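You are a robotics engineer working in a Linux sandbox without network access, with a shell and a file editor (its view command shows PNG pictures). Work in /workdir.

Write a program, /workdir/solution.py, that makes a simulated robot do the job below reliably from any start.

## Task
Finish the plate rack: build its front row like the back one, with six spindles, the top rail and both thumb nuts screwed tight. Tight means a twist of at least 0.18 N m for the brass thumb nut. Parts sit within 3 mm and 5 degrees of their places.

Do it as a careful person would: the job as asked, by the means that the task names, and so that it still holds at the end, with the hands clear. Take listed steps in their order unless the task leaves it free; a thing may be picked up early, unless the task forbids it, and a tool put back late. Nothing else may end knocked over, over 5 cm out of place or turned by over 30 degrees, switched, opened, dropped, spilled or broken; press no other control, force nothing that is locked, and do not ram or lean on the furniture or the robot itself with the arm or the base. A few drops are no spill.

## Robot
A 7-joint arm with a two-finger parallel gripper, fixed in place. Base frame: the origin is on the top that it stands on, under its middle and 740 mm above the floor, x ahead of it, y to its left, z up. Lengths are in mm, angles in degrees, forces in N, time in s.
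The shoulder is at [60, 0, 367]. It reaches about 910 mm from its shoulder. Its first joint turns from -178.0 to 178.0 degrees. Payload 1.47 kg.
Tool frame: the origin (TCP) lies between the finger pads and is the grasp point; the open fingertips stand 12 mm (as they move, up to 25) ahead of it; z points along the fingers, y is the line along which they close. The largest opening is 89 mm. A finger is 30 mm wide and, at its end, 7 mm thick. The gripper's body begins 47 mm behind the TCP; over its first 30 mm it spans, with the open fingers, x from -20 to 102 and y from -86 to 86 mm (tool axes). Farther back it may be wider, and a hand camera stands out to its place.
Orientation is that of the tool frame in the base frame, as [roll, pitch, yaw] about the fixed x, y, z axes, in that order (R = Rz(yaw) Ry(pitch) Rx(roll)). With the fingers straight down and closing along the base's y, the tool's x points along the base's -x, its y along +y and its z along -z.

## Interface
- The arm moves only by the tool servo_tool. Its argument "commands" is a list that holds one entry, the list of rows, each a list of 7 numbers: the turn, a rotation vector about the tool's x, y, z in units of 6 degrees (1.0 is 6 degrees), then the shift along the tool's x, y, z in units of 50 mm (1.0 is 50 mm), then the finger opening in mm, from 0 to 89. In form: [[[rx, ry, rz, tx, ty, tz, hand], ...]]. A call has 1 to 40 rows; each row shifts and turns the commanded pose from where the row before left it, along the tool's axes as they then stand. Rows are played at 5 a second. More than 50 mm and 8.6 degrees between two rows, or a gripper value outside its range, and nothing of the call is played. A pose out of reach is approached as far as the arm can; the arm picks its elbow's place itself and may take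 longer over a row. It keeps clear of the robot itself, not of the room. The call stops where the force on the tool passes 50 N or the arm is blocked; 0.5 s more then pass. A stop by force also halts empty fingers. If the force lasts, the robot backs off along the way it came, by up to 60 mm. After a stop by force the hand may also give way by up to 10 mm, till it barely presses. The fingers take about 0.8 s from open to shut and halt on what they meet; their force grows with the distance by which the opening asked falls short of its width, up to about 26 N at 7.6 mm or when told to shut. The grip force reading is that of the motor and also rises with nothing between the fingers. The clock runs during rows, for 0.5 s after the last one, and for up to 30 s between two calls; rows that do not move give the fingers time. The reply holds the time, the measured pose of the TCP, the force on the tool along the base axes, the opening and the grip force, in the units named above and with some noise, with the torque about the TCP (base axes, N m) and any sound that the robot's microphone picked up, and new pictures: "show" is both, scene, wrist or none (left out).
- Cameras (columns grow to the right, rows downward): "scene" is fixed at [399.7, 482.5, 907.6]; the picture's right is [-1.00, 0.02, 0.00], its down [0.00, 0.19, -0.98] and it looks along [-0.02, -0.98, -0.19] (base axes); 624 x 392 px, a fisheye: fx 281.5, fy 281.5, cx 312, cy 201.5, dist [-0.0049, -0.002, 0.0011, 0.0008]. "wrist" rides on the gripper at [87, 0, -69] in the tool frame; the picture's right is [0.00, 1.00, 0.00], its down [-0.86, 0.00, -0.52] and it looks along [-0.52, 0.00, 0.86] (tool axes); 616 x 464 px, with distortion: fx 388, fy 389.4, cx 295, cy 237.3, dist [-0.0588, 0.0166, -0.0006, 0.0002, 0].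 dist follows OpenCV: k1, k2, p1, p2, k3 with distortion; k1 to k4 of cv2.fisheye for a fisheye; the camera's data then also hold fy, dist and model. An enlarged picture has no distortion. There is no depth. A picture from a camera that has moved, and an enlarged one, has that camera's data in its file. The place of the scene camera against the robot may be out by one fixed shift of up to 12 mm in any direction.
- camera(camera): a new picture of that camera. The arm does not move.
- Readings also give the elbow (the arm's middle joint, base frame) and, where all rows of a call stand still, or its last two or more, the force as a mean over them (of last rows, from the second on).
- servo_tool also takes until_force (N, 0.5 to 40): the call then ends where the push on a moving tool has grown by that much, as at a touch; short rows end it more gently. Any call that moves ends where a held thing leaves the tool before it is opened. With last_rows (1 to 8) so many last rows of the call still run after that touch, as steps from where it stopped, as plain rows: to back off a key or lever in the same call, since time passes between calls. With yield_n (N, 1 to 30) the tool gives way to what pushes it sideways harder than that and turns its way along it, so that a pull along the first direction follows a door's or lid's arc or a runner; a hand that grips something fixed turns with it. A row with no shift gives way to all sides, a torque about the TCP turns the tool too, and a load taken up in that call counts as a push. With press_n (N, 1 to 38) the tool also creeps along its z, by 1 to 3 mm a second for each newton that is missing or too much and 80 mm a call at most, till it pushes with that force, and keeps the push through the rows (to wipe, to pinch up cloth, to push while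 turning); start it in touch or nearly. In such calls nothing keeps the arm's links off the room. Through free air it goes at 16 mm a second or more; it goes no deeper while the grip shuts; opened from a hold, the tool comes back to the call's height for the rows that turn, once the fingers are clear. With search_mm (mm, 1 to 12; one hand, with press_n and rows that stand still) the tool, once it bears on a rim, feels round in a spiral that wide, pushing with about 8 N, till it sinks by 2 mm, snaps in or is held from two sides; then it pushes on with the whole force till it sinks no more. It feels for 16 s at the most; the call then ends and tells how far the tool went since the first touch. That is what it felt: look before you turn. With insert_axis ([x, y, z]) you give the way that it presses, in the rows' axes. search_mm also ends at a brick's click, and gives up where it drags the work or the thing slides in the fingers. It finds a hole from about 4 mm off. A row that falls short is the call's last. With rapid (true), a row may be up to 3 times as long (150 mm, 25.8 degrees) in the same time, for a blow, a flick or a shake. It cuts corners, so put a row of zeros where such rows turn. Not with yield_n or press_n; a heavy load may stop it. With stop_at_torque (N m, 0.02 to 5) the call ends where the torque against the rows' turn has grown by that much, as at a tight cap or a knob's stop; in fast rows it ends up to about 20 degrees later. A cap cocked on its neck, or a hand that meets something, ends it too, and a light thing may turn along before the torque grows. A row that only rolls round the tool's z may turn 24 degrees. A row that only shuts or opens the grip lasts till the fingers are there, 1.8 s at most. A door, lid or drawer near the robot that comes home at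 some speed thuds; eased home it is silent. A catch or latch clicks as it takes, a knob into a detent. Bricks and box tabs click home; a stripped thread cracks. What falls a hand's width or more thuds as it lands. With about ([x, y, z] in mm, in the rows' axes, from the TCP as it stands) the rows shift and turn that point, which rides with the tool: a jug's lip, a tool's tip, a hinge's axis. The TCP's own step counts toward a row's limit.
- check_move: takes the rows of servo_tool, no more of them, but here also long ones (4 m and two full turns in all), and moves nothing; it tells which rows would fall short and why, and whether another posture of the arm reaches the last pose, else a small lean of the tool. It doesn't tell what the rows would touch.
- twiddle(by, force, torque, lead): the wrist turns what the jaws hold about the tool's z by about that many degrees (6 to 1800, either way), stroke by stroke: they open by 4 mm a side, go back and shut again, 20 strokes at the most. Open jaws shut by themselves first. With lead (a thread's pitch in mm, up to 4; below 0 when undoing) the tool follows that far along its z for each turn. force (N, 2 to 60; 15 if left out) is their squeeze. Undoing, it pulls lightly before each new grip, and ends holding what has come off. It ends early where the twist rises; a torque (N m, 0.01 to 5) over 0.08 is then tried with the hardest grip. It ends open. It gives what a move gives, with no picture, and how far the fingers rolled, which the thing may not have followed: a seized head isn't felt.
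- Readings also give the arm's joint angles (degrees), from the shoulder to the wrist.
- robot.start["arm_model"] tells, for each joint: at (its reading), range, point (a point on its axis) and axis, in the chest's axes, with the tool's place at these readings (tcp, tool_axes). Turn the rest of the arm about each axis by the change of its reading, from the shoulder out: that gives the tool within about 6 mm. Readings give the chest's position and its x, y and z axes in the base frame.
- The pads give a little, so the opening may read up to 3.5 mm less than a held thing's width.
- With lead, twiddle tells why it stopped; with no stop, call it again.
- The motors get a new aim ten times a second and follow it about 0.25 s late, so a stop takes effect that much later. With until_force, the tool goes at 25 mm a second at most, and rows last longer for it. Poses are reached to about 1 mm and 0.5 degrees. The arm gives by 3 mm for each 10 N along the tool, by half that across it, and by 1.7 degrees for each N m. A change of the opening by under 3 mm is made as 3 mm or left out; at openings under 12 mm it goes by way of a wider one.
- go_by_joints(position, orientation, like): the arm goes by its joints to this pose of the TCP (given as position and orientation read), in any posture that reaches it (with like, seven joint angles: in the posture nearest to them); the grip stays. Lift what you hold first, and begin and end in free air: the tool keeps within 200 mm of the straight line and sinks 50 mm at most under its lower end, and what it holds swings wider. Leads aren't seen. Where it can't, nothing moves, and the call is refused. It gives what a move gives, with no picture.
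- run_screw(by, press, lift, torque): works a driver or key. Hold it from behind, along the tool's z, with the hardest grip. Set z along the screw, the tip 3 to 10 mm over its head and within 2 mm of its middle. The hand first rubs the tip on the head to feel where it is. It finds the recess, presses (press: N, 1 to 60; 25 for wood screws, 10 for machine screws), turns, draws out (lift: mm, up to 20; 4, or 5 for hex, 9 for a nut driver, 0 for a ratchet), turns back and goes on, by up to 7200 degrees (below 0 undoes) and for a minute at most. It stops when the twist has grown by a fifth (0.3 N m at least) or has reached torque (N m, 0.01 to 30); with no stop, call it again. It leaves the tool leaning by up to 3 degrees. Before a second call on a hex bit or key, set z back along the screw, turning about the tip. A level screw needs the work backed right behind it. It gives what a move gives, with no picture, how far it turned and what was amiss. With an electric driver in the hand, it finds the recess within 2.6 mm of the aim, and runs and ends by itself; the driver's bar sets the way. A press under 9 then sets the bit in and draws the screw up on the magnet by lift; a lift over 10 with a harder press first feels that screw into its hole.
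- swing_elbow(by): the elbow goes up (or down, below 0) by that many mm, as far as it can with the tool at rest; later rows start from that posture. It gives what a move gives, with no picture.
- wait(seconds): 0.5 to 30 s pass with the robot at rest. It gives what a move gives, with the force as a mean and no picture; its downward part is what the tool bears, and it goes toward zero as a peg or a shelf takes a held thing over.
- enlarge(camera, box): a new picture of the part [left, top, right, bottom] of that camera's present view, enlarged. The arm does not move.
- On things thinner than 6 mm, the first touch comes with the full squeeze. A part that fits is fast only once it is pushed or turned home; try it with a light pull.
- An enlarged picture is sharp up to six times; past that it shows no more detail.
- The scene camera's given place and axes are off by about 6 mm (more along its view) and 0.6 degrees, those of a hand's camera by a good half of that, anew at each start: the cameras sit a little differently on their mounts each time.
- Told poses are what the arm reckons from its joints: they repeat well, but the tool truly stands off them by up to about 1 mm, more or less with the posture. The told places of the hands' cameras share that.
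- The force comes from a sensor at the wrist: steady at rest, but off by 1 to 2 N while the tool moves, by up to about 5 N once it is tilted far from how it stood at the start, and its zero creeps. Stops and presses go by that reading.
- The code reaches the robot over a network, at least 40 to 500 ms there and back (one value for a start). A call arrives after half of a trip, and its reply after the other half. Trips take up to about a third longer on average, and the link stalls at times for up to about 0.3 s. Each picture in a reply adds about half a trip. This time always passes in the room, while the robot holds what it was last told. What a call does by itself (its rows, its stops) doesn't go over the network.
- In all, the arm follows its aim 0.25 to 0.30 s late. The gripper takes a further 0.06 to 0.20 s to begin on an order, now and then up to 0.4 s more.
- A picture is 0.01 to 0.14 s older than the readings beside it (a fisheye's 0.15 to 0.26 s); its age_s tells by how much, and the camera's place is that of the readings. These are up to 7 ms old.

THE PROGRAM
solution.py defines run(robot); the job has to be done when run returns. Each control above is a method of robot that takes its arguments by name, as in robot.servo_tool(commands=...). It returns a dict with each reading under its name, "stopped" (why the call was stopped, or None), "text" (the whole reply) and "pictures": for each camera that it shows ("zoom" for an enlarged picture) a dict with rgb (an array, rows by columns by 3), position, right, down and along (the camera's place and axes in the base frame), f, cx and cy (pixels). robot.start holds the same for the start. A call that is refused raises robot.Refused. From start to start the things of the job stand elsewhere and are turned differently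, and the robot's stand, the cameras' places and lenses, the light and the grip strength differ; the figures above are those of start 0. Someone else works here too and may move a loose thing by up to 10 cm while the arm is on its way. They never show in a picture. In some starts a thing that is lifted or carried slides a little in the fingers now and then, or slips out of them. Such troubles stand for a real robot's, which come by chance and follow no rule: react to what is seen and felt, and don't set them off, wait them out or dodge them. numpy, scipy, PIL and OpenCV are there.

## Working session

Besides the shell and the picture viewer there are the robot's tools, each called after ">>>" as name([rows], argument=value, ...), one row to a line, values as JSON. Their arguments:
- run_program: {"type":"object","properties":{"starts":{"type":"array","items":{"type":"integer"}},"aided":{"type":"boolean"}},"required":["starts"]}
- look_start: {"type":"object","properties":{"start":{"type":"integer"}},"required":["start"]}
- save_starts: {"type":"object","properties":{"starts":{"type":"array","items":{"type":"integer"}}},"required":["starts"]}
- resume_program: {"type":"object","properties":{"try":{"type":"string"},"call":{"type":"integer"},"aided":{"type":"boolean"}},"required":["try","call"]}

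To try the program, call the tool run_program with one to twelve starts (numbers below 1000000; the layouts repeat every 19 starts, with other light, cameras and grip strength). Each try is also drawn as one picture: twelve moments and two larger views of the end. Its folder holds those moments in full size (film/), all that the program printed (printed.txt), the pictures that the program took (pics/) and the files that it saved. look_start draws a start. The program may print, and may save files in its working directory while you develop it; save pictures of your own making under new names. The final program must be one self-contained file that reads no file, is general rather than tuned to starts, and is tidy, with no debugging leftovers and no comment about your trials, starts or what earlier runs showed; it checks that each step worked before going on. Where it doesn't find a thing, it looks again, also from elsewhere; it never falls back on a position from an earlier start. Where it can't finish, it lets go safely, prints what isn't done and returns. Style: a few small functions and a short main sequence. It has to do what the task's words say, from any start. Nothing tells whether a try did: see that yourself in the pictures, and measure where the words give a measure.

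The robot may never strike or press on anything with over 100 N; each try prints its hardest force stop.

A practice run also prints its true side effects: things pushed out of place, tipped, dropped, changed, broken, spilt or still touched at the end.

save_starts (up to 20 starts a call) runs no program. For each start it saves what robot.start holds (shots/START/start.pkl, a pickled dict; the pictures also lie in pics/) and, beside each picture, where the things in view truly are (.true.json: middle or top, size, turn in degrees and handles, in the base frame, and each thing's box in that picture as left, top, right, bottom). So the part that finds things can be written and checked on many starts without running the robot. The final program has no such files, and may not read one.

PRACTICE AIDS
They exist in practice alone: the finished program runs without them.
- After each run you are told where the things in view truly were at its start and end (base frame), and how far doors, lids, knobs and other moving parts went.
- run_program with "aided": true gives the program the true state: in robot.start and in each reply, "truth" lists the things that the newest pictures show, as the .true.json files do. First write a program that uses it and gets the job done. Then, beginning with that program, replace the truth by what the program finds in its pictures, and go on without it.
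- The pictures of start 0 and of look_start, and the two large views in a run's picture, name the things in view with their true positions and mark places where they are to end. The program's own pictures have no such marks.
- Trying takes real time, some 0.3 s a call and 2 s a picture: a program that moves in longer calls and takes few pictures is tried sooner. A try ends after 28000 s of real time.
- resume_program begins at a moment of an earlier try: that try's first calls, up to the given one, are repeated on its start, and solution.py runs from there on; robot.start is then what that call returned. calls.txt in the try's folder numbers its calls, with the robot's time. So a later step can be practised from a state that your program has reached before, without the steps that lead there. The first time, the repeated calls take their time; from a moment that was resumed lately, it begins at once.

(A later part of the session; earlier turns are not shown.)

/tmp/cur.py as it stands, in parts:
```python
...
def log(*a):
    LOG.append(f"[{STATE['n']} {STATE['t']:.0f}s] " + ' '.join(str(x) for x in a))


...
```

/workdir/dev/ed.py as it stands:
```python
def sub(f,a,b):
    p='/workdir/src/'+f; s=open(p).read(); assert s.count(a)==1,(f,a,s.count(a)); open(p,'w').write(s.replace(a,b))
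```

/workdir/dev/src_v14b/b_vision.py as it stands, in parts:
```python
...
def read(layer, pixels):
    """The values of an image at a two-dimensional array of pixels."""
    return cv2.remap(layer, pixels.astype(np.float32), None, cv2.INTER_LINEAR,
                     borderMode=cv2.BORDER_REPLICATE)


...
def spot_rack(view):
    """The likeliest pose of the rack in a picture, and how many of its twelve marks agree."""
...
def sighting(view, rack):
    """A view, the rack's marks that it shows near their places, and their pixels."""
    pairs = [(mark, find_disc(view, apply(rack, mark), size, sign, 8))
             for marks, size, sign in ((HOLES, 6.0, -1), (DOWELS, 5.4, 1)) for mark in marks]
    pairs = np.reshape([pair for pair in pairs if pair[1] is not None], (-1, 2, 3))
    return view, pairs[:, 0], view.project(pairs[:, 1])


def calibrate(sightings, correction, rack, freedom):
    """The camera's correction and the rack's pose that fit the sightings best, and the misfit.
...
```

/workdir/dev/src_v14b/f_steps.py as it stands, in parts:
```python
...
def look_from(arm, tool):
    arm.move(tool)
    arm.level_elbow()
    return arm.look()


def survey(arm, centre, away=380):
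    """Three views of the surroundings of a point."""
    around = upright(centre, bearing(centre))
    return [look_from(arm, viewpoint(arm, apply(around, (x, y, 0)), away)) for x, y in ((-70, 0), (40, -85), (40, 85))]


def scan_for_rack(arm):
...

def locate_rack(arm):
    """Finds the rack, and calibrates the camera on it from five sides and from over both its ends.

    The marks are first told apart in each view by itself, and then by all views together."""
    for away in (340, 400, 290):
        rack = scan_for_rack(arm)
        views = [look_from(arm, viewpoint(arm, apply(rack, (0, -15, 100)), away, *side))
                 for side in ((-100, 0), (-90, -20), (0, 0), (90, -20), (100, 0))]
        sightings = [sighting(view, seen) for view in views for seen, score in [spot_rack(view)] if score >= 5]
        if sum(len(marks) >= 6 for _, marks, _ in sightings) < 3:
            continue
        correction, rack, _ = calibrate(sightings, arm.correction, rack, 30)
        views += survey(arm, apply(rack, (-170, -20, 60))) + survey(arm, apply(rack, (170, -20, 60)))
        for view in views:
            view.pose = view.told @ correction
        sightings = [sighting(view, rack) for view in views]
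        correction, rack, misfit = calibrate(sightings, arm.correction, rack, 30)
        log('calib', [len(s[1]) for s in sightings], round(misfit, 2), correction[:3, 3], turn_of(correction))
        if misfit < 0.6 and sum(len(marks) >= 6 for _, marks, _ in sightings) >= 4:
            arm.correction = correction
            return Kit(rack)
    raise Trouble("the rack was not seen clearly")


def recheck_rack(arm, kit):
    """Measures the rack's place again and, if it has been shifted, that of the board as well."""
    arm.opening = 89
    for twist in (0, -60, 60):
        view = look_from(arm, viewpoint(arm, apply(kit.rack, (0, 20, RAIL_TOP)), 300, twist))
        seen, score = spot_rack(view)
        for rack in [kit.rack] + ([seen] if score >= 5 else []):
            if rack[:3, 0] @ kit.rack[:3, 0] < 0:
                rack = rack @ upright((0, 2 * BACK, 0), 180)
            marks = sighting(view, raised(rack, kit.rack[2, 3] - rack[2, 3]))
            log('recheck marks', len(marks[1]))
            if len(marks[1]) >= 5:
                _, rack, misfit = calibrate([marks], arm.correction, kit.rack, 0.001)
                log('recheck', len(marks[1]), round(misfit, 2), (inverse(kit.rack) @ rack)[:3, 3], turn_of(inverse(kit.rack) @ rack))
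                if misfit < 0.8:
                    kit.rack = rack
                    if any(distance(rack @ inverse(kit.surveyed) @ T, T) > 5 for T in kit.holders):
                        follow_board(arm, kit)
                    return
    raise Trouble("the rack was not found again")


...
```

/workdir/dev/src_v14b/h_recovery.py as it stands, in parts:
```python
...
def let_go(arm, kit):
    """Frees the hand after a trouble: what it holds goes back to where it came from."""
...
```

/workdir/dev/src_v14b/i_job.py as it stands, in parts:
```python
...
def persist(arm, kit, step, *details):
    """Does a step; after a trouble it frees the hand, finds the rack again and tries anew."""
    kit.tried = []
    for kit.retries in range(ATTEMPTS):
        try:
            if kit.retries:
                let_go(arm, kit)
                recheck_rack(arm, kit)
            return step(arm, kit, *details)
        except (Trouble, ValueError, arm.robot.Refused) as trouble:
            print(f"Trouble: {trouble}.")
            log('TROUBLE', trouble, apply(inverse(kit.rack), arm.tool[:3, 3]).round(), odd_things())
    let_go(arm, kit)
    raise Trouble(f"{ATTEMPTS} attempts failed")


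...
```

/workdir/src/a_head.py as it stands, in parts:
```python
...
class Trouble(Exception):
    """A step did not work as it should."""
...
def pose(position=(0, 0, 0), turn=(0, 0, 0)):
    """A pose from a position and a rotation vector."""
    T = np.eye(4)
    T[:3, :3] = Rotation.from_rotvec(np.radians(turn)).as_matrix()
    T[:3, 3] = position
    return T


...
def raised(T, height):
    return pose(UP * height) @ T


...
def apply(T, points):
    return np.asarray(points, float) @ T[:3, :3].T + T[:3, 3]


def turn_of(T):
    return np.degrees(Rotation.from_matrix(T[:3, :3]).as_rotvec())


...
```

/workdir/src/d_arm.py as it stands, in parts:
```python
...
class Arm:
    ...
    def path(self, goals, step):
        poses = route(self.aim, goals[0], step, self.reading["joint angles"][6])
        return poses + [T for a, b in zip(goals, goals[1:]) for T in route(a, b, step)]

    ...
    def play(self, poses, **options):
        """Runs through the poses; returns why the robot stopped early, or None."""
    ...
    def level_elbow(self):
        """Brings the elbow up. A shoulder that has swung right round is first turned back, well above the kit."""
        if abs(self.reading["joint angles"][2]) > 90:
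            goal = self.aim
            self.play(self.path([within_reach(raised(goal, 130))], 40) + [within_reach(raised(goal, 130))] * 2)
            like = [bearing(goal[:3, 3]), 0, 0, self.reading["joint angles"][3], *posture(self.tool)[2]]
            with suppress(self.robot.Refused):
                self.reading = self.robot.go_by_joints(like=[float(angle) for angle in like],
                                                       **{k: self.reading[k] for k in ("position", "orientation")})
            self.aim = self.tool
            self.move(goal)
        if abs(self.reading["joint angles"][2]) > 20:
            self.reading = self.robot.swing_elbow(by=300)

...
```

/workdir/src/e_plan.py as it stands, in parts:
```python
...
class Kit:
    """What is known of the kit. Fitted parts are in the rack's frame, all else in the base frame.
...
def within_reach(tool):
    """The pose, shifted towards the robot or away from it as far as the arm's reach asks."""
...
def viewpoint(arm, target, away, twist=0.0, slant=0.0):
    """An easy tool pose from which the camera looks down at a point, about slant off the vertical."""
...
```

```bash
cd /workdir; cat src/b_vision.py
```

```text
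# ---------------------------------------------------------------- pictures

class View:
    """A picture of the hand camera, with the camera's corrected pose."""

    def __init__(self, picture, told, correction, opening=np.inf):
        self.rgb = picture["rgb"].astype(np.float32)
        self.light = np.log(self.rgb @ np.float32([0.5, 0.4, 0.1]) + 12)
        self.tint = np.log(cv2.GaussianBlur(self.rgb, (0, 0), 0.7) + 12)
        self.smooth = cv2.GaussianBlur(self.tint, (0, 0), 0.7)
        self.focal = np.array([picture["f"], picture.get("fy", picture["f"])])
        self.centre = np.array([picture["cx"], picture["cy"]])
        self.dist = np.array(picture.get("dist", np.zeros(5)), float)
        self.told, self.opening = told, opening
        self.pose = told @ correction
        self.covered = np.zeros(self.light.shape, np.uint8)

    @property
    def eye(self):
        return self.pose[:3, 3]

    def project(self, points):
        local = (np.asarray(points, float) - self.eye) @ self.pose[:3, :3]
        x, y = np.moveaxis(np.clip(local[..., :2] / np.maximum(local[..., 2:], 1e-3), -2, 2), -1, 0)
        k1, k2, p1, p2, k3 = self.dist
        r2 = x * x + y * y
        gain = 1 + r2 * (k1 + r2 * (k2 + r2 * k3))
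        bent = np.stack([x * gain + 2 * p1 * x * y + p2 * (r2 + 2 * x * x),
                         y * gain + 2 * p2 * x * y + p1 * (r2 + 2 * y * y)], -1)
        return bent * self.focal + self.centre

    def rays(self, pixels):
        bent = (np.reshape(pixels, (-1, 1, 2)) - self.centre) / self.focal
        flat = cv2.undistortPoints(bent, np.eye(3), self.dist).reshape(-1, 2)
        return np.column_stack([flat, np.ones(len(flat))]) @ self.pose[:3, :3].T

    def at_height(self, pixels, z):
        rays = self.rays(pixels)
        return self.eye + rays * ((z - self.eye[2]) / np.minimum(rays[:, 2:], -0.01))

    def scale(self, points):
        """Pixels for each mm at these points."""
        return self.focal[0] / np.maximum((points - self.eye) @ self.pose[:3, 2], 1.0)

    def contains(self, pixels):
        """Whether pixels lie in the picture, clear of the fingers and of what is covered."""
        x, y = np.moveaxis((pixels - self.centre) / self.focal, -1, 0)
        inside = np.all((pixels > 2) & (pixels < np.array(self.light.shape[::-1]) - 3), -1)
        columns, rows = np.moveaxis(pixels.astype(int) * inside[..., None], -1, 0)
        beside = abs(x) - self.opening / 250
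        return inside & (self.covered[rows, columns] == 0) & ((y < 0.1) | (beside < 0) | (beside > 0.05 + 0.8 * y))

    def cover(self, boxes, level):
        """Leaves out of the picture what the boxes hide of things that lie below a level."""
        for middle, half in boxes:
            corners = apply(middle, (half + 1) * list(product((-1, 1), repeat=3)))
            if corners[:, 2].max() > level:
                corners[:, 2] = np.maximum(corners[:, 2], level)
                cv2.fillConvexPoly(self.covered, cv2.convexHull(self.project(corners).astype(np.int32)), 1)

    def sample(self, layer, points):
        return read(layer, self.project(points))


def read(layer, pixels):
    """The values of an image at a two-dimensional array of pixels."""
    return cv2.remap(layer, pixels.astype(np.float32), None, cv2.INTER_LINEAR,
                     borderMode=cv2.BORDER_REPLICATE)


def grid(xs, ys, z=0.0):
    x, y = np.meshgrid(xs, ys)
    return np.stack([x, y, np.full(x.shape, float(z))], -1)


def peaks(score, spacing, floor):
    """The indices of the local maxima of an array, best first."""
    found = np.argwhere((score == ndimage.maximum_filter(score, spacing)) & (score > floor))
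    return found[np.argsort(-score[tuple(found.T)])]


def stand_out(layer, inside, around):
    """How much higher a layer is under one mask than under another, at each place."""
    return cv2.filter2D(layer, -1, np.float32(inside / inside.sum() - around / around.sum()))


# ---------------------------------------------------------------- round marks: holes and dowel ends

def blobs(view, sign):
    """Pixels and radii of the dark (sign -1) or light (sign 1) round spots in a picture."""
    sigmas = 2 * 1.3 ** np.arange(8)
    roundness = []
    for sigma in sigmas:
        smooth = cv2.GaussianBlur(-sign * view.light, (0, 0), sigma)
        xx, yy, xy = (cv2.Sobel(smooth, -1, *order) / 4 for order in ((2, 0), (0, 2), (1, 1)))
        roundness.append(sigma ** 2 * ((xx + yy) / 2 - np.hypot((xx - yy) / 2, xy)))
    found = peaks(np.array(roundness), (5, 7, 7), 0.05)[:120]
    return found[:, :0:-1].astype(float), 1.41 * sigmas[found[:, 0]]


def level_rows(view, pixels, radii):
    """The two ends of every level row of six spots that has the spindles' spacing and size."""
    rays = view.rays(pixels)
    drop = np.maximum(-rays[:, 2], 0.05)
    spots, sizes = rays[:, :2] / drop[:, None], radii / view.focal[0] / drop
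    a, b = np.triu_indices(len(spots), 1)
    depth = np.ptp(ROW) / np.maximum(np.linalg.norm(spots[a] - spots[b], axis=1), 1e-6)
    between = spots[a, None] + np.linspace(0.2, 0.8, 4)[:, None] * (spots[b] - spots[a])[:, None]
    misses = cKDTree(spots).query(between)[0] * depth[:, None]
    good = (((misses < 3).sum(1) >= 3) & (depth > 90) & (depth < 900)
            & (abs(sizes[a] * depth - 6.5) < 3.5) & (abs(sizes[b] * depth - 6.5) < 3.5))
    return [[view.eye + d * np.append(spots[k], -1) for k in (i, j)]
            for i, j, d in zip(a[good], b[good], depth[good])]


def spot_rack(view):
    """The likeliest pose of the rack in a picture, and how many of its twelve marks agree."""
    kinds = [(marks, *blobs(view, sign)) for marks, sign in ((HOLES, -1), (DOWELS, 1))]
    kinds = [kind for kind in kinds if len(kind[1]) >= 5]

    def agreement(rack):
        total = 0.0
        for marks, pixels, _ in kinds:
            marks = apply(rack, marks)
            misses = cKDTree(view.at_height(pixels, marks[0, 2])).query(marks)[0]
            total += np.maximum(0, 1 - (misses / 12) ** 2).sum()
        return total

    guesses = [upright((a + b) / 2, heading(b - a) + flip) @ pose(-marks.mean(0))
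               for marks, pixels, radii in kinds
               for a, b in level_rows(view, pixels, radii) for flip in (0, 180)]
    return max(((g, agreement(g)) for g in guesses), key=lambda g: g[1], default=(None, 0.0))


def find_disc(view, near, size, sign, reach):
    """The middle of a level dark or light disc of radius size within reach of a point, or None."""
    step = 0.5
    span = np.arange(-int((reach + 1.6 * size) / step), int((reach + 1.6 * size) / step) + 1) * step
    patch = grid(span, span)
    away = np.linalg.norm(patch, axis=-1)
    score = stand_out(sign * view.sample(view.light, near + patch), away < 0.9 * size,
                      (away > 1.1 * size) & (away < 1.45 * size))
    middle = near + patch.reshape(-1, 3)[np.argmax(np.where(away <= reach, score, -9))]
    spokes, radii = circle(1.0, count=40)[0], np.linspace(0.55, 1.45, 37) * size
    terms = np.column_stack([spokes[:, :2], np.ones(len(spokes))])
    for _ in range(2):
        profiles = sign * view.sample(view.light, middle + spokes[:, None] * radii[:, None])
        fall = -ndimage.gaussian_filter1d(profiles, 2, order=1, mode="nearest")
        steepest = np.maximum(fall - 0.6 * fall.max(1, keepdims=True), 1e-9)
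        rim, weight = steepest @ radii / steepest.sum(1), np.ones(len(spokes))
        for _ in range(5):
            dx, dy, found_size = np.linalg.lstsq(terms * weight[:, None], rim * weight, rcond=None)[0]
            error = rim - terms @ (dx, dy, found_size)
            weight = 1 / np.hypot(1, error / 0.25)
        middle = middle + (dx, dy, 0)
    clear = (abs(error) < 0.7) & (profiles[:, :8].mean(1) - profiles[:, -8:].mean(1) > 0.2)
    whole = view.contains(view.project(middle + size * spokes)).all()
    return middle if whole and clear.mean() > 0.8 and abs(found_size / size - 1) < 0.2 else None


def sighting(view, rack):
    """A view, the rack's marks that it shows near their places, and their pixels."""
    pairs = [(mark, find_disc(view, apply(rack, mark), size, sign, 8))
             for marks, size, sign in ((HOLES, 6.0, -1), (DOWELS, 5.4, 1)) for mark in marks]
    pairs = np.reshape([pair for pair in pairs if pair[1] is not None], (-1, 2, 3))
    return view, pairs[:, 0], view.project(pairs[:, 1])


def calibrate(sightings, correction, rack, freedom):
    """The camera's correction and the rack's pose that fit the sightings best, and the misfit.

    freedom is how far the camera and the rack's height may be off."""
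    def unpack(x):
        return correction @ pose(x[:3], x[3:6]), rack @ upright((*x[7:9], x[6]), x[9])

    def misfit(x):
        correction, placed = unpack(x)
        errors = [x[:7] * (1, 1, 1, 1, 1, 1, 0.1) / freedom]
        for view, marks, pixels in sightings:
            view.pose = view.told @ correction
            points = apply(placed, marks)
            errors.append(((view.project(points) - pixels) / view.scale(points)[:, None]).ravel())
        return np.concatenate(errors)

    best = least_squares(misfit, np.zeros(10), loss="soft_l1", f_scale=0.3)
    return *unpack(best.x), np.median(abs(best.fun[7:]))


# ---------------------------------------------------------------- outlines of the parts
# An outline is a pair of arrays in the part's frame: points, and the directions along it there.

def circle(size, centre=(0, 0, 0), count=24, towards=0.0, arc=360.0):
    angles = np.radians(towards + arc * ((np.arange(count) + 0.5) / count - 0.5))
    spokes = np.column_stack([np.cos(angles), np.sin(angles), np.zeros(count)])
    return centre + size * spokes, np.cross(UP, spokes)


def line(start, end, count):
    return np.linspace(start, end, count), np.tile(unit(np.subtract(end, start, dtype=float)), (count, 1))


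def joined(*outlines):
    return tuple(np.concatenate(arrays) for arrays in zip(*outlines))


def rectangle(length, width, z, counts):
    corners = np.array([(x * length / 2, y * width / 2, z) for x, y in ((-1, -1), (1, -1), (1, 1), (-1, 1))])
    return joined(*(line(a + 2 * unit(b - a), b - 2 * unit(b - a), count)
                    for a, b, count in zip(corners, np.roll(corners, -1, 0), 2 * counts)))


def flanks(eye, size, low, high, count):
    """The two edges of an upright cylinder as they are seen from eye."""
    side = size * unit(np.cross(UP, eye))
    return joined(*(line(s * side + UP * low, s * side + UP * high, count) for s in (-1, 1)))


def across(view, poses, outline):
    """The pixels of an outline at each of the poses, and steps of one mm across it there."""
    points = in_world(poses, outline[0])
    pixels = view.project(points)
    tangent = unit(view.project(in_world(poses, outline[0] + 0.1 * outline[1])) - pixels)
    return pixels, tangent[..., ::-1] * (1, -1) * view.scale(points)[..., None]


def edge_support(view, poses, outline, width):
    """For each pose, from 0 to 1: how clearly the picture has edges along the outline, within width."""
    support = []
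    for batch in np.array_split(poses, len(poses) // 4000 + 1):
        pixels, steps = across(view, batch, outline)
        over, along = (np.linalg.norm(read(view.smooth, pixels + step) - read(view.smooth, pixels - step), axis=-1)
                       for step in (width * steps, width * steps[..., ::-1] * (1, -1)))
        support.append(np.mean(np.maximum(over - along, 0) / (over + 0.08) * view.contains(pixels), -1))
    return np.concatenate(support)


def nearest_edges(view, T, outline, reach):
    """For each point of an outline: the pixel of the clearest edge nearby, the way across, a weight."""
    (pixels,), (steps,) = across(view, T[None], outline)
    offsets = np.linspace(-1.5 * reach, 1.5 * reach, 61)
    profiles = read(view.rgb, pixels[:, None] + steps[:, None] * offsets[:, None])
    blur = max(2.0, 0.6 / (view.scale(apply(T, outline[0].mean(0))) * (offsets[1] - offsets[0])))
    slope = np.linalg.norm(ndimage.gaussian_filter1d(profiles, blur, 1, order=1, mode="nearest"), axis=-1)
    best = np.argmax(slope * np.exp(-0.5 * (offsets / reach) ** 2), 1)[:, None]
    height = np.take_along_axis(slope, best, 1)
    crest = np.maximum(slope - 0.7 * height, 1e-9) * (abs(np.arange(61) - best) <= 2 * blur)
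    contrast = 2.5 * blur * height[:, 0] / (2 * profiles.mean((1, 2)) + 40)
    weight = contrast ** 2 / (contrast ** 2 + 0.06 ** 2) * view.contains(pixels)
    found = pixels + steps * (crest @ offsets / crest.sum(1))[:, None]
    return found, steps / (np.sum(steps ** 2, 1, keepdims=True) + 1e-9), weight


def fit_outline(views, shape, guess, freedom, reach=1.5):
    """The pose near guess at which shape(eye) lies on the pictures' edges, and the share that does.

    freedom tells how far the part may be off along and about each of its own axes."""
    outlines = [shape(apply(inverse(guess), view.eye)) for view in views]
    x = np.zeros(6)

    def placed(x):
        return guess @ pose(*(x * freedom).reshape(2, 3))

    def gaps(x, edges):
        return np.concatenate([np.sum((view.project(apply(placed(x), outline[0])) - found) * way, 1)
                               for view, outline, (found, way, _) in zip(views, outlines, edges)])

    for within in (reach, 0.6 * reach, 0.4 * reach):
        edges = [nearest_edges(view, placed(x), outline, within) for view, outline in zip(views, outlines)]
        weight = np.concatenate([edge[2] for edge in edges])
        for _ in range(4):
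            gap = gaps(x, edges)
            slopes = np.column_stack([(gaps(x + d, edges) - gap) / 0.01 for d in 0.01 * np.eye(6)])
            trust = weight / (1 + (gap / (0.3 * within)) ** 2) / 0.4 ** 2
            x = x - np.linalg.solve(slopes.T * trust @ slopes + np.eye(6), slopes.T * trust @ gap + x)
    seen = sum(view.contains(view.project(apply(placed(x), o[0]))).sum() for view, o in zip(views, outlines))
    return placed(x), np.sum(weight * (abs(gaps(x, edges)) < 0.3 * reach)) / max(seen, 20)


def refit(views, shape, guess, others, freedom, reach=2.0):
    """As fit_outline, but where that fits poorly it also tries the likeliest of some other poses."""
    best, share = fit_outline(views, shape, guess, freedom, reach)
    if share > 0.75:
        return best, share
    support = sum(edge_support(view, others, shape(apply(inverse(guess), view.eye)), 1.0) for view in views)
    ends, fits = in_world(others, shape(UP)[0][::10]), [(best, share, 0.12)]
    for _ in range(6):
        k = np.argmax(support)
        fits.append((*fit_outline(views, shape, others[k], freedom, reach), 0.0))
        support[abs(ends - ends[k]).max((1, 2)) < 5] = 0
    return max(fits, key=lambda fit: fit[1] + fit[2])[:2]
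```

```bash
cd /workdir; cat src/c_parts.py
```

```text
# ---------------------------------------------------------------- the kinds of part
# Each has its frame in the middle of its underside. masks(|x|, |y|) are the part and its
# surroundings seen from above, hue is what sets it off, grips are poses of the tool on it,
# sink is how far it goes down into its place, slack how far short of that it may seem to stop,
# and pushes are the forces tried there.
# A fallen one is tried in each of its tumbles, and is pinched with one of its rolls at one of its waists,
# which each have a cost.

IN_HAND = (1.5, 1, 1.5, 0.4, 1, 0.2)


def slides(xs, zs, turns):
    """The ways in which a part may have moved between the pads, in the tool's frame."""
    return np.reshape(np.array([pose((x, 0, z)) for x in xs for z in zs])[:, None]
                      @ [pose(turn=(0, turn, 0)) for turn in turns], (-1, 4, 4))


def pinch(x, low, lean, roll=0):
    """A tool pose on a part, with the lowest corner of the fingertips at the height low."""
    corner = 15 * abs(np.sin(np.radians(lean))) + 26 * abs(np.sin(np.radians(roll)))
    return (pose((x, 0, 9), (roll, 0, 0)) @ pointing_down(UP * (low + corner - 9), 0, lean)
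            @ pose((0, 0, -FINGERTIP)))


class Holder:
    size, hue, contrast, turns = (36.3, 36.3, HOLDER_TOP), (0.5, 0, 0.5), 0.4, (0,)

    @staticmethod
    def masks(x, y):
        return (np.maximum(x, y) < 15) & (np.hypot(x, y) > 9), abs(np.maximum(x, y) - 24) < 4

    @staticmethod
    def outline(eye):
        return rectangle(*Holder.size, [7, 7])


class Spindle:
    name, size, opening, hover = "spindle", (12.0, 12.0, SPINDLE_LENGTH), 30.0, 66.0
    sink = BASE_TOP - HOLE_FLOOR
    grips = [pointing_down(UP * SPINDLE_LENGTH, 0, lean) @ pose((max(lean, 0) / 4 - 4, 0, 16))
             for lean in (0, 12, -12, 24, -24)]
    symmetry, stand_off = range(0, 360, 15), (0, 14, 32)
    put_turns = [side + turn for side in (-90, 90) for turn in (-30, 30, -45, 45)]
    count, pushes, slack = 6, (5, 12), 3.5
    waists, rolls = [(UP * z, 0) for z in (160, 140, 115, 86)], (0,)
    tumbles = slides((0, -5, 5), (0, -7, 7), (0, -3, 3))

    @staticmethod
    def socket(eye):
        return circle(6.2, UP * (Spindle.sink - 0.5), 32)

    @staticmethod
    def end(eye, z=SPINDLE_LENGTH):
        """The edges of a chamfered end that can be seen from eye."""
        outward = 1 if z else -1
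        facing = (eye[2] - z) * outward / (np.hypot(*eye[:2]) + 1)
        arc = 2 * np.degrees(np.arccos(np.clip(-0.64 * facing, -1, 1)))
        face = circle(4.4, (0, 0, z), 20, heading(eye), 360 if facing > 0.15 else arc)
        shoulder = circle(6.0, (0, 0, z - 2.5 * outward), 16, heading(eye), max(arc, 160))
        return joined(face, shoulder) if arc > 60 else shoulder

    @staticmethod
    def outline(eye):
        return joined(flanks(eye, 6.0, 4, SPINDLE_LENGTH - 4, 20), Spindle.end(eye), Spindle.end(eye, 0))

    @staticmethod
    def above_base(eye):
        return joined(flanks(eye, 6.0, Spindle.sink + 4, SPINDLE_LENGTH - 4, 20), Spindle.end(eye))


class Rail:
    name, size, opening, hover = "top rail", (330.0, 28.0, RAIL_HEIGHT), 35.0, 80.0
    count, pushes, slack, sink = 1, (5, 12, 20), 3.5, STUD_TIP - RAIL_TOP + RAIL_HEIGHT
    hue, contrast, turns = (1, -2, 1), 0.08, range(-90, 90, 3)
    grips = [pinch(x, low, lean, side * roll) for x in (0, -42, 42) for lean in (0, 12, -12, 24, -24, 36)
             for low, roll in ((-7, 0), (2, 0), (-3, 5), (3, 8.5), (-7, 16), (1.5, 16))
             for side in ((1, -1) if roll else (1,))]
    symmetry = put_turns = (0, 180)
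    stand_off = (0, 0, 53)
    waists, rolls = [((x, 0, 13), (x / 70) ** 2) for x in range(-150, 151, 50)], (0, -12, 12)
    tumbles = [pose(UP * z, (roll, pitch, 0)) for z in (0, -9) for roll in (0, -25, 25) for pitch in (0, -4, 4)]
    slides = slides(range(-20, 21, 2), range(-2, 21, 2), range(-20, 21, 1))

    @staticmethod
    def masks(x, y):
        return (x < 163) & (y < 12), (x < 180) & (y < 25) & ((x > 167) | (y > 17))

    @staticmethod
    def outline(eye):
        edges = [rectangle(*Rail.size, [34, 6])]
        for top in grid(ROW, 0, RAIL_HEIGHT)[0]:
            slope = elevation(eye - top)
            edges += [circle(8.4, top, 12)] * int(slope > 20)
            edges += [circle(6.4, top - 2 * UP, 12, heading(top - eye), 360 if slope > 55 else 170)] * int(slope > 30)
        return joined(*edges)


class Nut:
    name, size, opening, hover, sink = "thumb nut", (25.0, 25.0, NUT_HEIGHT), 42.0, 60.0, NUT_LEAD_IN
    hue, contrast, turns = (0, 1, -1), 0.33, (0,)
    grips = [pinch(0, 2, lean) for lean in (0, 12, -12, 24, -24, 33)]
    symmetry = put_turns = range(0, 360, 15)
    stand_off = (-13, 0, 29)
    count, pushes, slack = 2, (5, 12), 1.5
    waists, rolls = [(UP * KNURL, 0), (UP * (KNURL - 3), 3)], (0, -10, 10, -20, 20)
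    tumbles = [upright((0, 0, 0), yaw) @ pose(turn=(0, tilt, 0)) for tilt in np.linspace(0, 180, 9)
               for yaw in np.linspace(0, 360, 1 + int(17 * np.sin(np.radians(tilt))), endpoint=False)]
    cylinders = [np.vstack([circle(size, UP * z)[0] for z in ends]) for size, ends in ((12.5, (5, 16)), (7.5, (0, 5)))]
    face = np.array([circle(size, UP * NUT_HEIGHT)[0] for size in (5.5, 7, 8.5, 10)])
    slides = slides(np.arange(-12, 13, 1.5), np.arange(-3, 14, 1.5), range(-30, 31, 6))

    @staticmethod
    def masks(x, y):
        return abs(np.hypot(x, y) - 8) < 4, abs(np.hypot(x, y) - 18) < 4

    @staticmethod
    def socket(eye):
        return joined(circle(2.0, UP * NUT_LEAD_IN, 24), flanks(eye, 2.9, -4, NUT_LEAD_IN - 1.5, 6))

    @staticmethod
    def outline(eye):
        slope = elevation(eye - UP * KNURL)
        face, rim, other_rim = (UP * (KNURL + np.copysign(1, slope) * z) for z in (5.5, 5, -5))
        edges = [(circle(12.2, face, 16, heading(-eye), 180), abs(slope) < 60),
                 (circle(12.65, rim, 16, heading(-eye), 180), abs(slope) >= 60),
                 (circle(12.65, other_rim if np.hypot(*eye[:2]) > 12 else rim, 10, heading(eye), 120), True),
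                 (circle(3.3, UP * NUT_HEIGHT * (slope > 0), 16), abs(slope) > 18),
                 (circle(7.5, UP * 0, 10, heading(eye), 150), slope < 18),
                 (flanks(eye, 12.6, 7, 14, 4), abs(slope) < 18)]
        return joined(*(edge for edge, seen in edges if seen))


# ---------------------------------------------------------------- finding parts that lie level

MAP = grid(*[np.arange(-270, 271, 1.5)] * 2)


def top_view(views, frame, hue):
    """A map of a hue on a level plane; the median of the views hides what stands higher."""
    pixels = [view.project(apply(frame, MAP)) for view in views]
    maps = np.ma.array([read(view.tint @ np.float32(hue), p) for view, p in zip(views, pixels)],
                       mask=[~view.contains(p) for view, p in zip(views, pixels)])
    merged = np.ma.median(maps, 0)
    return np.float32(merged.filled(np.ma.median(merged)))


def spots(views, frame, kind):
    """Rough poses, and their contrasts, of things of a kind's hue and size on the plane of a frame."""
    layer, scores = top_view(views, raised(frame, kind.size[2]), kind.hue), []
    for turn in kind.turns:
        inside, around = kind.masks(*np.moveaxis(abs(apply(upright((0, 0, 0), -turn), MAP)), -1, 0)[:2])
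        window = ndimage.find_objects(np.uint8(around))[0]
        scores.append(stand_out(layer, inside[window], around[window]))
    return [(frame @ upright(MAP[i, j], kind.turns[k]), scores[k][i, j])
            for k, i, j in peaks(np.array(scores), (99, 15, 15), kind.contrast)[:12]]


def find_level(views, frame, kind):
    """The poses of the things of a kind that stand on the plane of a frame, clearest first."""
    fits = [(*fit_outline(views, kind.outline, T, (3, 3, 0.02, 0.02, 0.02, 3), 3), contrast)
            for T, contrast in spots(views, frame, kind)]
    log('level', kind.__name__, [(round(float(s), 2), round(float(c), 2)) for _, s, c in fits[:5]])
    return [T for T, support, contrast in sorted(fits, key=lambda fit: -fit[1] * fit[2]) if support > 0.5]


def find_standing(views, goal):
    """The pose of the spindle that stands in a hole, however it leans there, or None."""
    leans = np.array([pose(turn=turn) for turn in grid(*[np.arange(-3, 3.1, 0.5)] * 2).reshape(-1, 3)])
    spindle, share = refit(views, Spindle.above_base, goal, goal @ leans, (0.3, 0.3, 0.02, 1.5, 1.5, 0.01))
    log('standing', round(share, 2), apply(spindle, UP * 172) - apply(goal, UP * 172), truth_off(Spindle, spindle))
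    return spindle if share > 0.28 and elevation(spindle[:3, 2]) > 87 else None


# ---------------------------------------------------------------- finding a spindle in the fingers

def swung(spindle, angles, axis=(0, 1, 0)):
    """Poses of a spindle that has swung about its top."""
    top = pose(UP * SPINDLE_LENGTH)
    return spindle @ top @ [pose(turn=turn) for turn in np.outer(angles, axis)] @ inverse(top)


def end_support(view, poses, z):
    """For each pose: how well it shows a spindle's end at z, with plain maple leading up to it."""
    eye = apply(inverse(poses[len(poses) // 2]), view.eye)
    side = 6 * unit(eye * (1, 1, 0)) + UP * abs(z - np.arange(4.0, 60 if z else 20))[:, None]
    colours, face = (view.sample(view.tint, in_world(poses, points)) for points in (side, UP[None] * z))
    warmth = np.clip(np.min(colours[:, :16, 0] - colours[:, :16, 2], 1) / 0.15, 0, 1)
    plain = 1 / (1 + (np.max(abs(np.diff(colours[..., 0])), 1) / 0.25) ** 2)
    step = np.linalg.norm(face[:, 0] - colours[:, 0], axis=-1)
    return edge_support(view, poses, Spindle.end(eye, z), 0.45) * warmth * plain * (step / (step + 0.1) if z else 1)


def top_pattern(view, spindle):
    """The edges round a held spindle's top, to tell by whether it has moved since another picture."""
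    top, patch = apply(spindle, UP * SPINDLE_LENGTH), grid(np.arange(-4, 4, 0.25), np.arange(-9, 5, 0.25))
    light = read(view.light, view.project(top) + view.scale(top) * patch[..., :2])
    slope = ndimage.gaussian_filter(light, (1.5, 2), order=(1, 0), mode="nearest").ravel()
    return np.sqrt(abs(slope - np.median(slope)))


def top_support(view, spindle, moves):
    return np.max([end_support(view, spindle @ moves @ inverse(spindle) @ T, SPINDLE_LENGTH)
                   for T in swung(spindle, (0, -10, 10, -20, 20))], 0)


def follow_top(view, spindle):
    """The spindle, slid along itself to where the picture shows its top."""
    moves = slides(range(-6, 7, 2), -np.arange(-4, 46, 0.4), [0])
    rows = view.project(in_world(spindle @ moves, UP[None] * SPINDLE_LENGTH))[:, 0, 1]
    top, aside = apply(spindle, UP * SPINDLE_LENGTH), abs(moves[:, 0, 3])
    unmoved = abs(rows - view.project(top)[1]) < 1.5 * view.scale(top)
    best = np.argmax(top_support(view, spindle, moves) * (1 - aside / 30) * np.where(unmoved, 1.3, 1))
    return spindle if unmoved[best] else spindle @ moves[np.argmin(abs(rows - rows[best]) + 99 * aside)]


def follow_tip(views, spindle):
    """The spindle, swung to where the last picture shows its sides and its tip, and how well that fits."""
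    view, sideways, angles = views[-1], np.arange(-15, 15.1, 0.2), np.arange(-35, 35, 0.15)
    eye, poses = apply(inverse(spindle), view.eye), swung(spindle, sideways, (1, 0, 0))
    support = edge_support(view, poses, flanks(eye, 6, 50, 140, 12), 0.8) * np.where(abs(sideways) < 0.5, 1.3, 1)
    poses = swung(poses[np.argmax(support)], angles)
    before, beyond = (edge_support(view, poses, flanks(eye, 6, *span, 6), 0.8) for span in ((3, 30), (-30, -6)))
    support = end_support(view, poses, 0) * (before - beyond / 2)
    fits = [(*fit_outline(views, Spindle.outline, poses[k], IN_HAND, 1.2), support[k] - abs(angles[k]) / 250)
            for k, in peaks(support, 15, 0)[:4]]
    return max(fits, key=lambda fit: fit[1] + fit[2], default=(spindle, 0.0))[:2]


# ---------------------------------------------------------------- finding parts that have fallen

def strips(view):
    """Pairs of straight edges side by side: the plane midway between, and where a spindle would show so."""
    grey = cv2.normalize(view.light, None, 0, 255, cv2.NORM_MINMAX, cv2.CV_8U)
    ends = cv2.createLineSegmentDetector().detect(grey)[0]
    ends = np.reshape([] if ends is None else ends, (-1, 2, 2))
    ends = ends[(np.linalg.norm(ends[:, 1] - ends[:, 0], axis=1) > 22) & view.contains(ends).any(1)]
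    rays = unit(view.rays(ends)).reshape(-1, 2, 3)
    normals, lengths = unit(np.cross(rays[:, 0], rays[:, 1])), np.linalg.norm(rays[:, 0] - rays[:, 1], axis=1)
    short, long = np.nonzero(lengths[:, None] < lengths)
    middles = unit(rays.sum(1))
    widths, level = dot(middles[short], normals[long]), dot(normals[short], normals[long])
    good = ((abs(abs(widths[:, 0]) - 0.04) < 0.02) & (abs(level[:, 0]) > 0.99)
            & (np.linalg.norm(middles[short] - middles[long], axis=1) < lengths[long] / 2 + 0.03))
    places = view.eye + 12 / abs(widths + 1e-9) * (middles[short] - widths / 2 * normals[long])
    return unit(normals[long] + level * normals[short])[good], places[good]


def rods(views):
    """A point and the direction of each rod that is as thick as a spindle in two views."""
    found = []
    for (a, (normals, places)), (b, (others, there)) in combinations([(v, strips(v)) for v in views], 2):
        stretch = dot(others, b.eye - a.eye) / (others @ (places - a.eye).T)
        points, ways = a.eye + stretch[..., None] * (places - a.eye), np.cross(others[:, None], normals)
        good = ((abs(stretch - 1) < 0.2) & (np.linalg.norm(ways, axis=-1) > 0.15)
                & (np.linalg.norm(np.cross(points - there[:, None], unit(ways)), axis=-1) < 80)
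                & (np.linalg.norm(points - there[:, None], axis=-1) < 150))
        found += zip(points[good], unit(ways[good]))
    return found


def spot_spindles(views, boxes):
    """The middles of what may be spindles, lying in any way outside the known boxes, and their scores."""
    guesses, window = [], np.r_[-np.ones(9), np.ones(86), -np.ones(9)] / 86
    for point, way in rods(views):
        if is_inside(point, 3, boxes):
            continue
        poses = along(point, way * np.sign(way[2] + 1e-9)) @ slides([0], range(-190, 191, 2), [0])
        edges = [flanks(apply(inverse(poses[0]), view.eye), 6, 0, 1, 1) for view in views]
        sides = [np.min([edge_support(view, poses, (points[[k]], ways[[k]]), 1.2) for k in (0, 1)], 0)
                 for view, (points, ways) in zip(views, edges)]
        score = np.convolve(np.sort(sides, 0)[-3:].mean(0), window, "valid")
        guesses.append((poses[np.argmax(score) + 9], score.max()))
    found = []
    for guess, score in sorted(guesses, key=lambda guess: -guess[1])[:20]:
        spindle, share = fit_outline(views, Spindle.outline, guess, (3, 3, 5, 2, 2, 0.01), 2.5)
        found += [(middle_of(Spindle, spindle), share * score)] if share * score > 0.15 else []
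    return found


def spot_fallen(views, frame, kind, boxes):
    """The middles of what may be parts of a kind round a frame on the mat, likeliest first."""
    if kind is Spindle:
        found = spot_spindles(views, boxes)
    else:
        found = [(raised(T, kind.size[2]), contrast) for z in (-5, 2, 9, 17, 25, 33, 186, 196)
                 for T, contrast in spots(views, raised(frame, z - kind.size[2]), kind)]
    return [T for T, _ in sorted(found, key=lambda spot: -spot[1])]


def middle_of(kind, part):
    return part @ pose(UP * kind.size[2] / 2)


def share_shown(views, kind, part):
    return np.array([view.contains(view.project(apply(part, kind.outline(UP * 400)[0]))).mean() for view in views])


def edge_match(views, kind, part):
    """The share of a part's outline that lies on edges, with each view allowed a small error of its own."""
    shown = share_shown(views, kind, part) + 1e-6
    shares = [fit_outline([view], kind.outline, part, (1, 1, 1, 0.3, 0.3, 0.01), 1.2)[1] for view in views]
    return np.average(shares, weights=shown) * shown.mean() ** 0.3


def fit_fallen(views, kind, middle, boxes):
    """The pose in which a part fits the views best near a guess at its middle, and how well it does."""
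    def settle(middle, turns):
        part, freedom = middle @ pose(-UP * kind.size[2] / 2), (4, 4, 4, turns, turns, 3 * (kind is Rail) + 0.01)
        for reach in (4.0, 1.5):
            part, share = fit_outline(views, kind.outline, part, freedom, reach)
        return part, share * share_shown(views, kind, part).mean() ** 0.3

    if kind is Nut:
        return fit_fallen_nut(views, middle, boxes)
    for view in views:
        view.cover(boxes, middle[2, 3] + 15)
    for _ in range(2):
        part, score = max((settle(middle @ T, 3) for T in kind.tumbles), key=lambda fit: fit[1])
        middle = middle_of(kind, part)
    flat = upright(middle[:3, 3], heading(middle[:3, 0])) @ pose(turn=(180 * (middle[2, 2] < 0), 0, 0))
    level, level_score = settle(flat, 0.01)
    part = level if level_score > score - 0.05 and abs(part[2, 2]) > 0.98 else part
    log('fallen', kind.name, round(edge_match(views, kind, part), 2), round(score, 2), 'tilt', round(90 - elevation(part[:3, 2]), 1), truth_off(kind, part))
    return part, edge_match(views, kind, part)


def brass_match(views, nuts, shifts):
    """How well a nut's silhouette matches the brass in the views, for each of its poses and each shift."""
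    scores, rounding = np.zeros((len(nuts), *shifts.shape[:2])), cv2.getStructuringElement(cv2.MORPH_ELLIPSE, (7, 7))
    for view in views:
        scale = view.scale(nuts[0][:3, 3])
        brass = np.minimum(view.tint @ np.float32(Nut.hue), 0.9)
        brass = cv2.resize(brass, None, fx=1 / scale, fy=1 / scale, interpolation=cv2.INTER_AREA)
        for score, nut in zip(scores, nuts):
            middle, inside = middle_of(Nut, nut)[:3, 3], np.zeros((41, 41), np.uint8)
            for points in Nut.cylinders:
                corners = (view.project(apply(nut, points)) - view.project(middle)) / scale + 20
                cv2.fillConvexPoly(inside, cv2.convexHull(np.int32(16 * corners)), 1, shift=4)
            contrast = stand_out(brass, inside, cv2.dilate(inside, rounding) - inside)
            score += read(contrast, (view.project(middle + shifts) + 0.5) / scale - 0.5)
    return scores.reshape(len(nuts), -1) / len(views)


def face_shading(views, nut):
    """How unevenly lit a nut's plain face is; it is, where the pose is wrong and the boss stands there."""
    spreads = []
    for view in views:
        pixels = view.project(apply(nut, Nut.face))
        light = read(view.light, pixels)[view.contains(pixels)]
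        if len(light) > 30 and elevation(apply(inverse(nut), view.eye)) > 25:
            spreads.append(min(np.mean(abs(light - np.median(light))), 0.2))
    return np.mean(spreads or [0])


def fit_fallen_nut(views, middle, boxes):
    """As fit_fallen: the colour tells about where and how the nut lies, and the edges settle it."""
    def settle(nut, turns, bonus):
        for reach in (2.5, 1.2):
            nut, _ = fit_outline(views, Nut.outline, nut, (3, 3, 3, turns, turns, 0.01), reach)
        edges, colour = edge_match(views, Nut, nut), brass_match(views, [nut], np.zeros((1, 1, 3)))[0, 0]
        return edges + colour - face_shading(views, nut) + bonus, nut, edges * min(colour / 0.35, 1)

    span = np.arange(-24, 25, 1.5)
    shifts, nuts = np.concatenate([grid(span, span, z) for z in span]), middle @ Nut.tumbles @ pose(-UP * 8)
    matches = brass_match(views, nuts, shifts)
    nuts = [pose(shifts.reshape(-1, 3)[np.argmax(match)]) @ nut for match, nut in zip(matches, nuts)]
    likeliest = np.argsort(-matches.max(1))[:18]
    for view in views:
        view.cover(boxes, middle_of(Nut, nuts[likeliest[0]])[2, 3] + 15)
    fits = [settle(nuts[k], 10, 0) for k in (*likeliest, 0, -1)] + [settle(nuts[k], 0.01, 0.05) for k in (0, -1)]
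    log('fallen thumb nut', *[(round(f[2], 2), round(f[0], 2), 'tilt', round(90 - elevation(f[1][:3, 2]), 1), truth_off(Nut, f[1])) for f in sorted(fits, key=lambda fit: -fit[0])[:1]][0])
    return max(fits, key=lambda fit: fit[0])[1:]
```

```bash
cd /workdir; python - <<'E'
import sys; sys.path.insert(0,'dev')
from ed import sub
s=open('src/f_steps.py').read()
a=s.index('def locate_rack(arm):'); b=s.index('def recheck_rack')
s=s[:a]+'''def calibrate_on(arm, rack, away):
    """Calibrates the camera on the rack from five sides and from over both its ends; returns the rack's pose.

    The marks are first told apart in each view by itself, and then by all views together."""
    views = [look_from(arm, viewpoint(arm, apply(rack, (0, -15, 100)), away, *side))
             for side in ((-100, 0), (-90, -20), (0, 0), (90, -20), (100, 0))]
    sightings = [sighting(view, seen) for view in views for seen, score in [spot_rack(view)] if score >= 5]
    if sum(len(marks) >= 6 for _, marks, _ in sightings) >= 3:
        correction, rack, _ = calibrate(sightings, arm.correction, rack, 30)
        views += survey(arm, apply(rack, (-170, -20, 60))) + survey(arm, apply(rack, (170, -20, 60)))
        for view in views:
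            view.pose = view.told @ correction
        sightings = [sighting(view, rack) for view in views]
        correction, rack, misfit = calibrate(sightings, arm.correction, rack, 30)
        log('calib', [len(s[1]) for s in sightings], round(misfit, 2), correction[:3, 3], turn_of(correction))
        if misfit < 0.6 and sum(len(marks) >= 6 for _, marks, _ in sightings) >= 4:
            arm.correction = correction
            return rack
    raise Trouble("the rack was not seen clearly")


def locate_rack(arm):
    for away in (340, 400, 290):
        try:
            return Kit(calibrate_on(arm, scan_for_rack(arm), away))
        except Trouble as trouble:
            print(f"Trouble: {trouble}.")
            arm.level_elbow()
    raise Trouble("the rack could not be measured")


'''+s[b:]
open('src/f_steps.py','w').write(s)
sub('i_job.py','''                let_go(arm, kit)
                recheck_rack(arm, kit)
''','''                let_go(arm, kit)
                arm.level_elbow()
                recheck_rack(arm, kit)
''')
sub('d_arm.py','''            goal = self.aim
            self.play(self.path([within_reach(raised(goal, 130))], 40) + [within_reach(raised(goal, 130))] * 2)
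''','''            goal, high = self.aim, within_reach(raised(self.aim, 130))
            self.play(self.path([high], 40) + [high] * 2)
''')
E
sh dev/build.sh
```

```text
1961 solution.py
```

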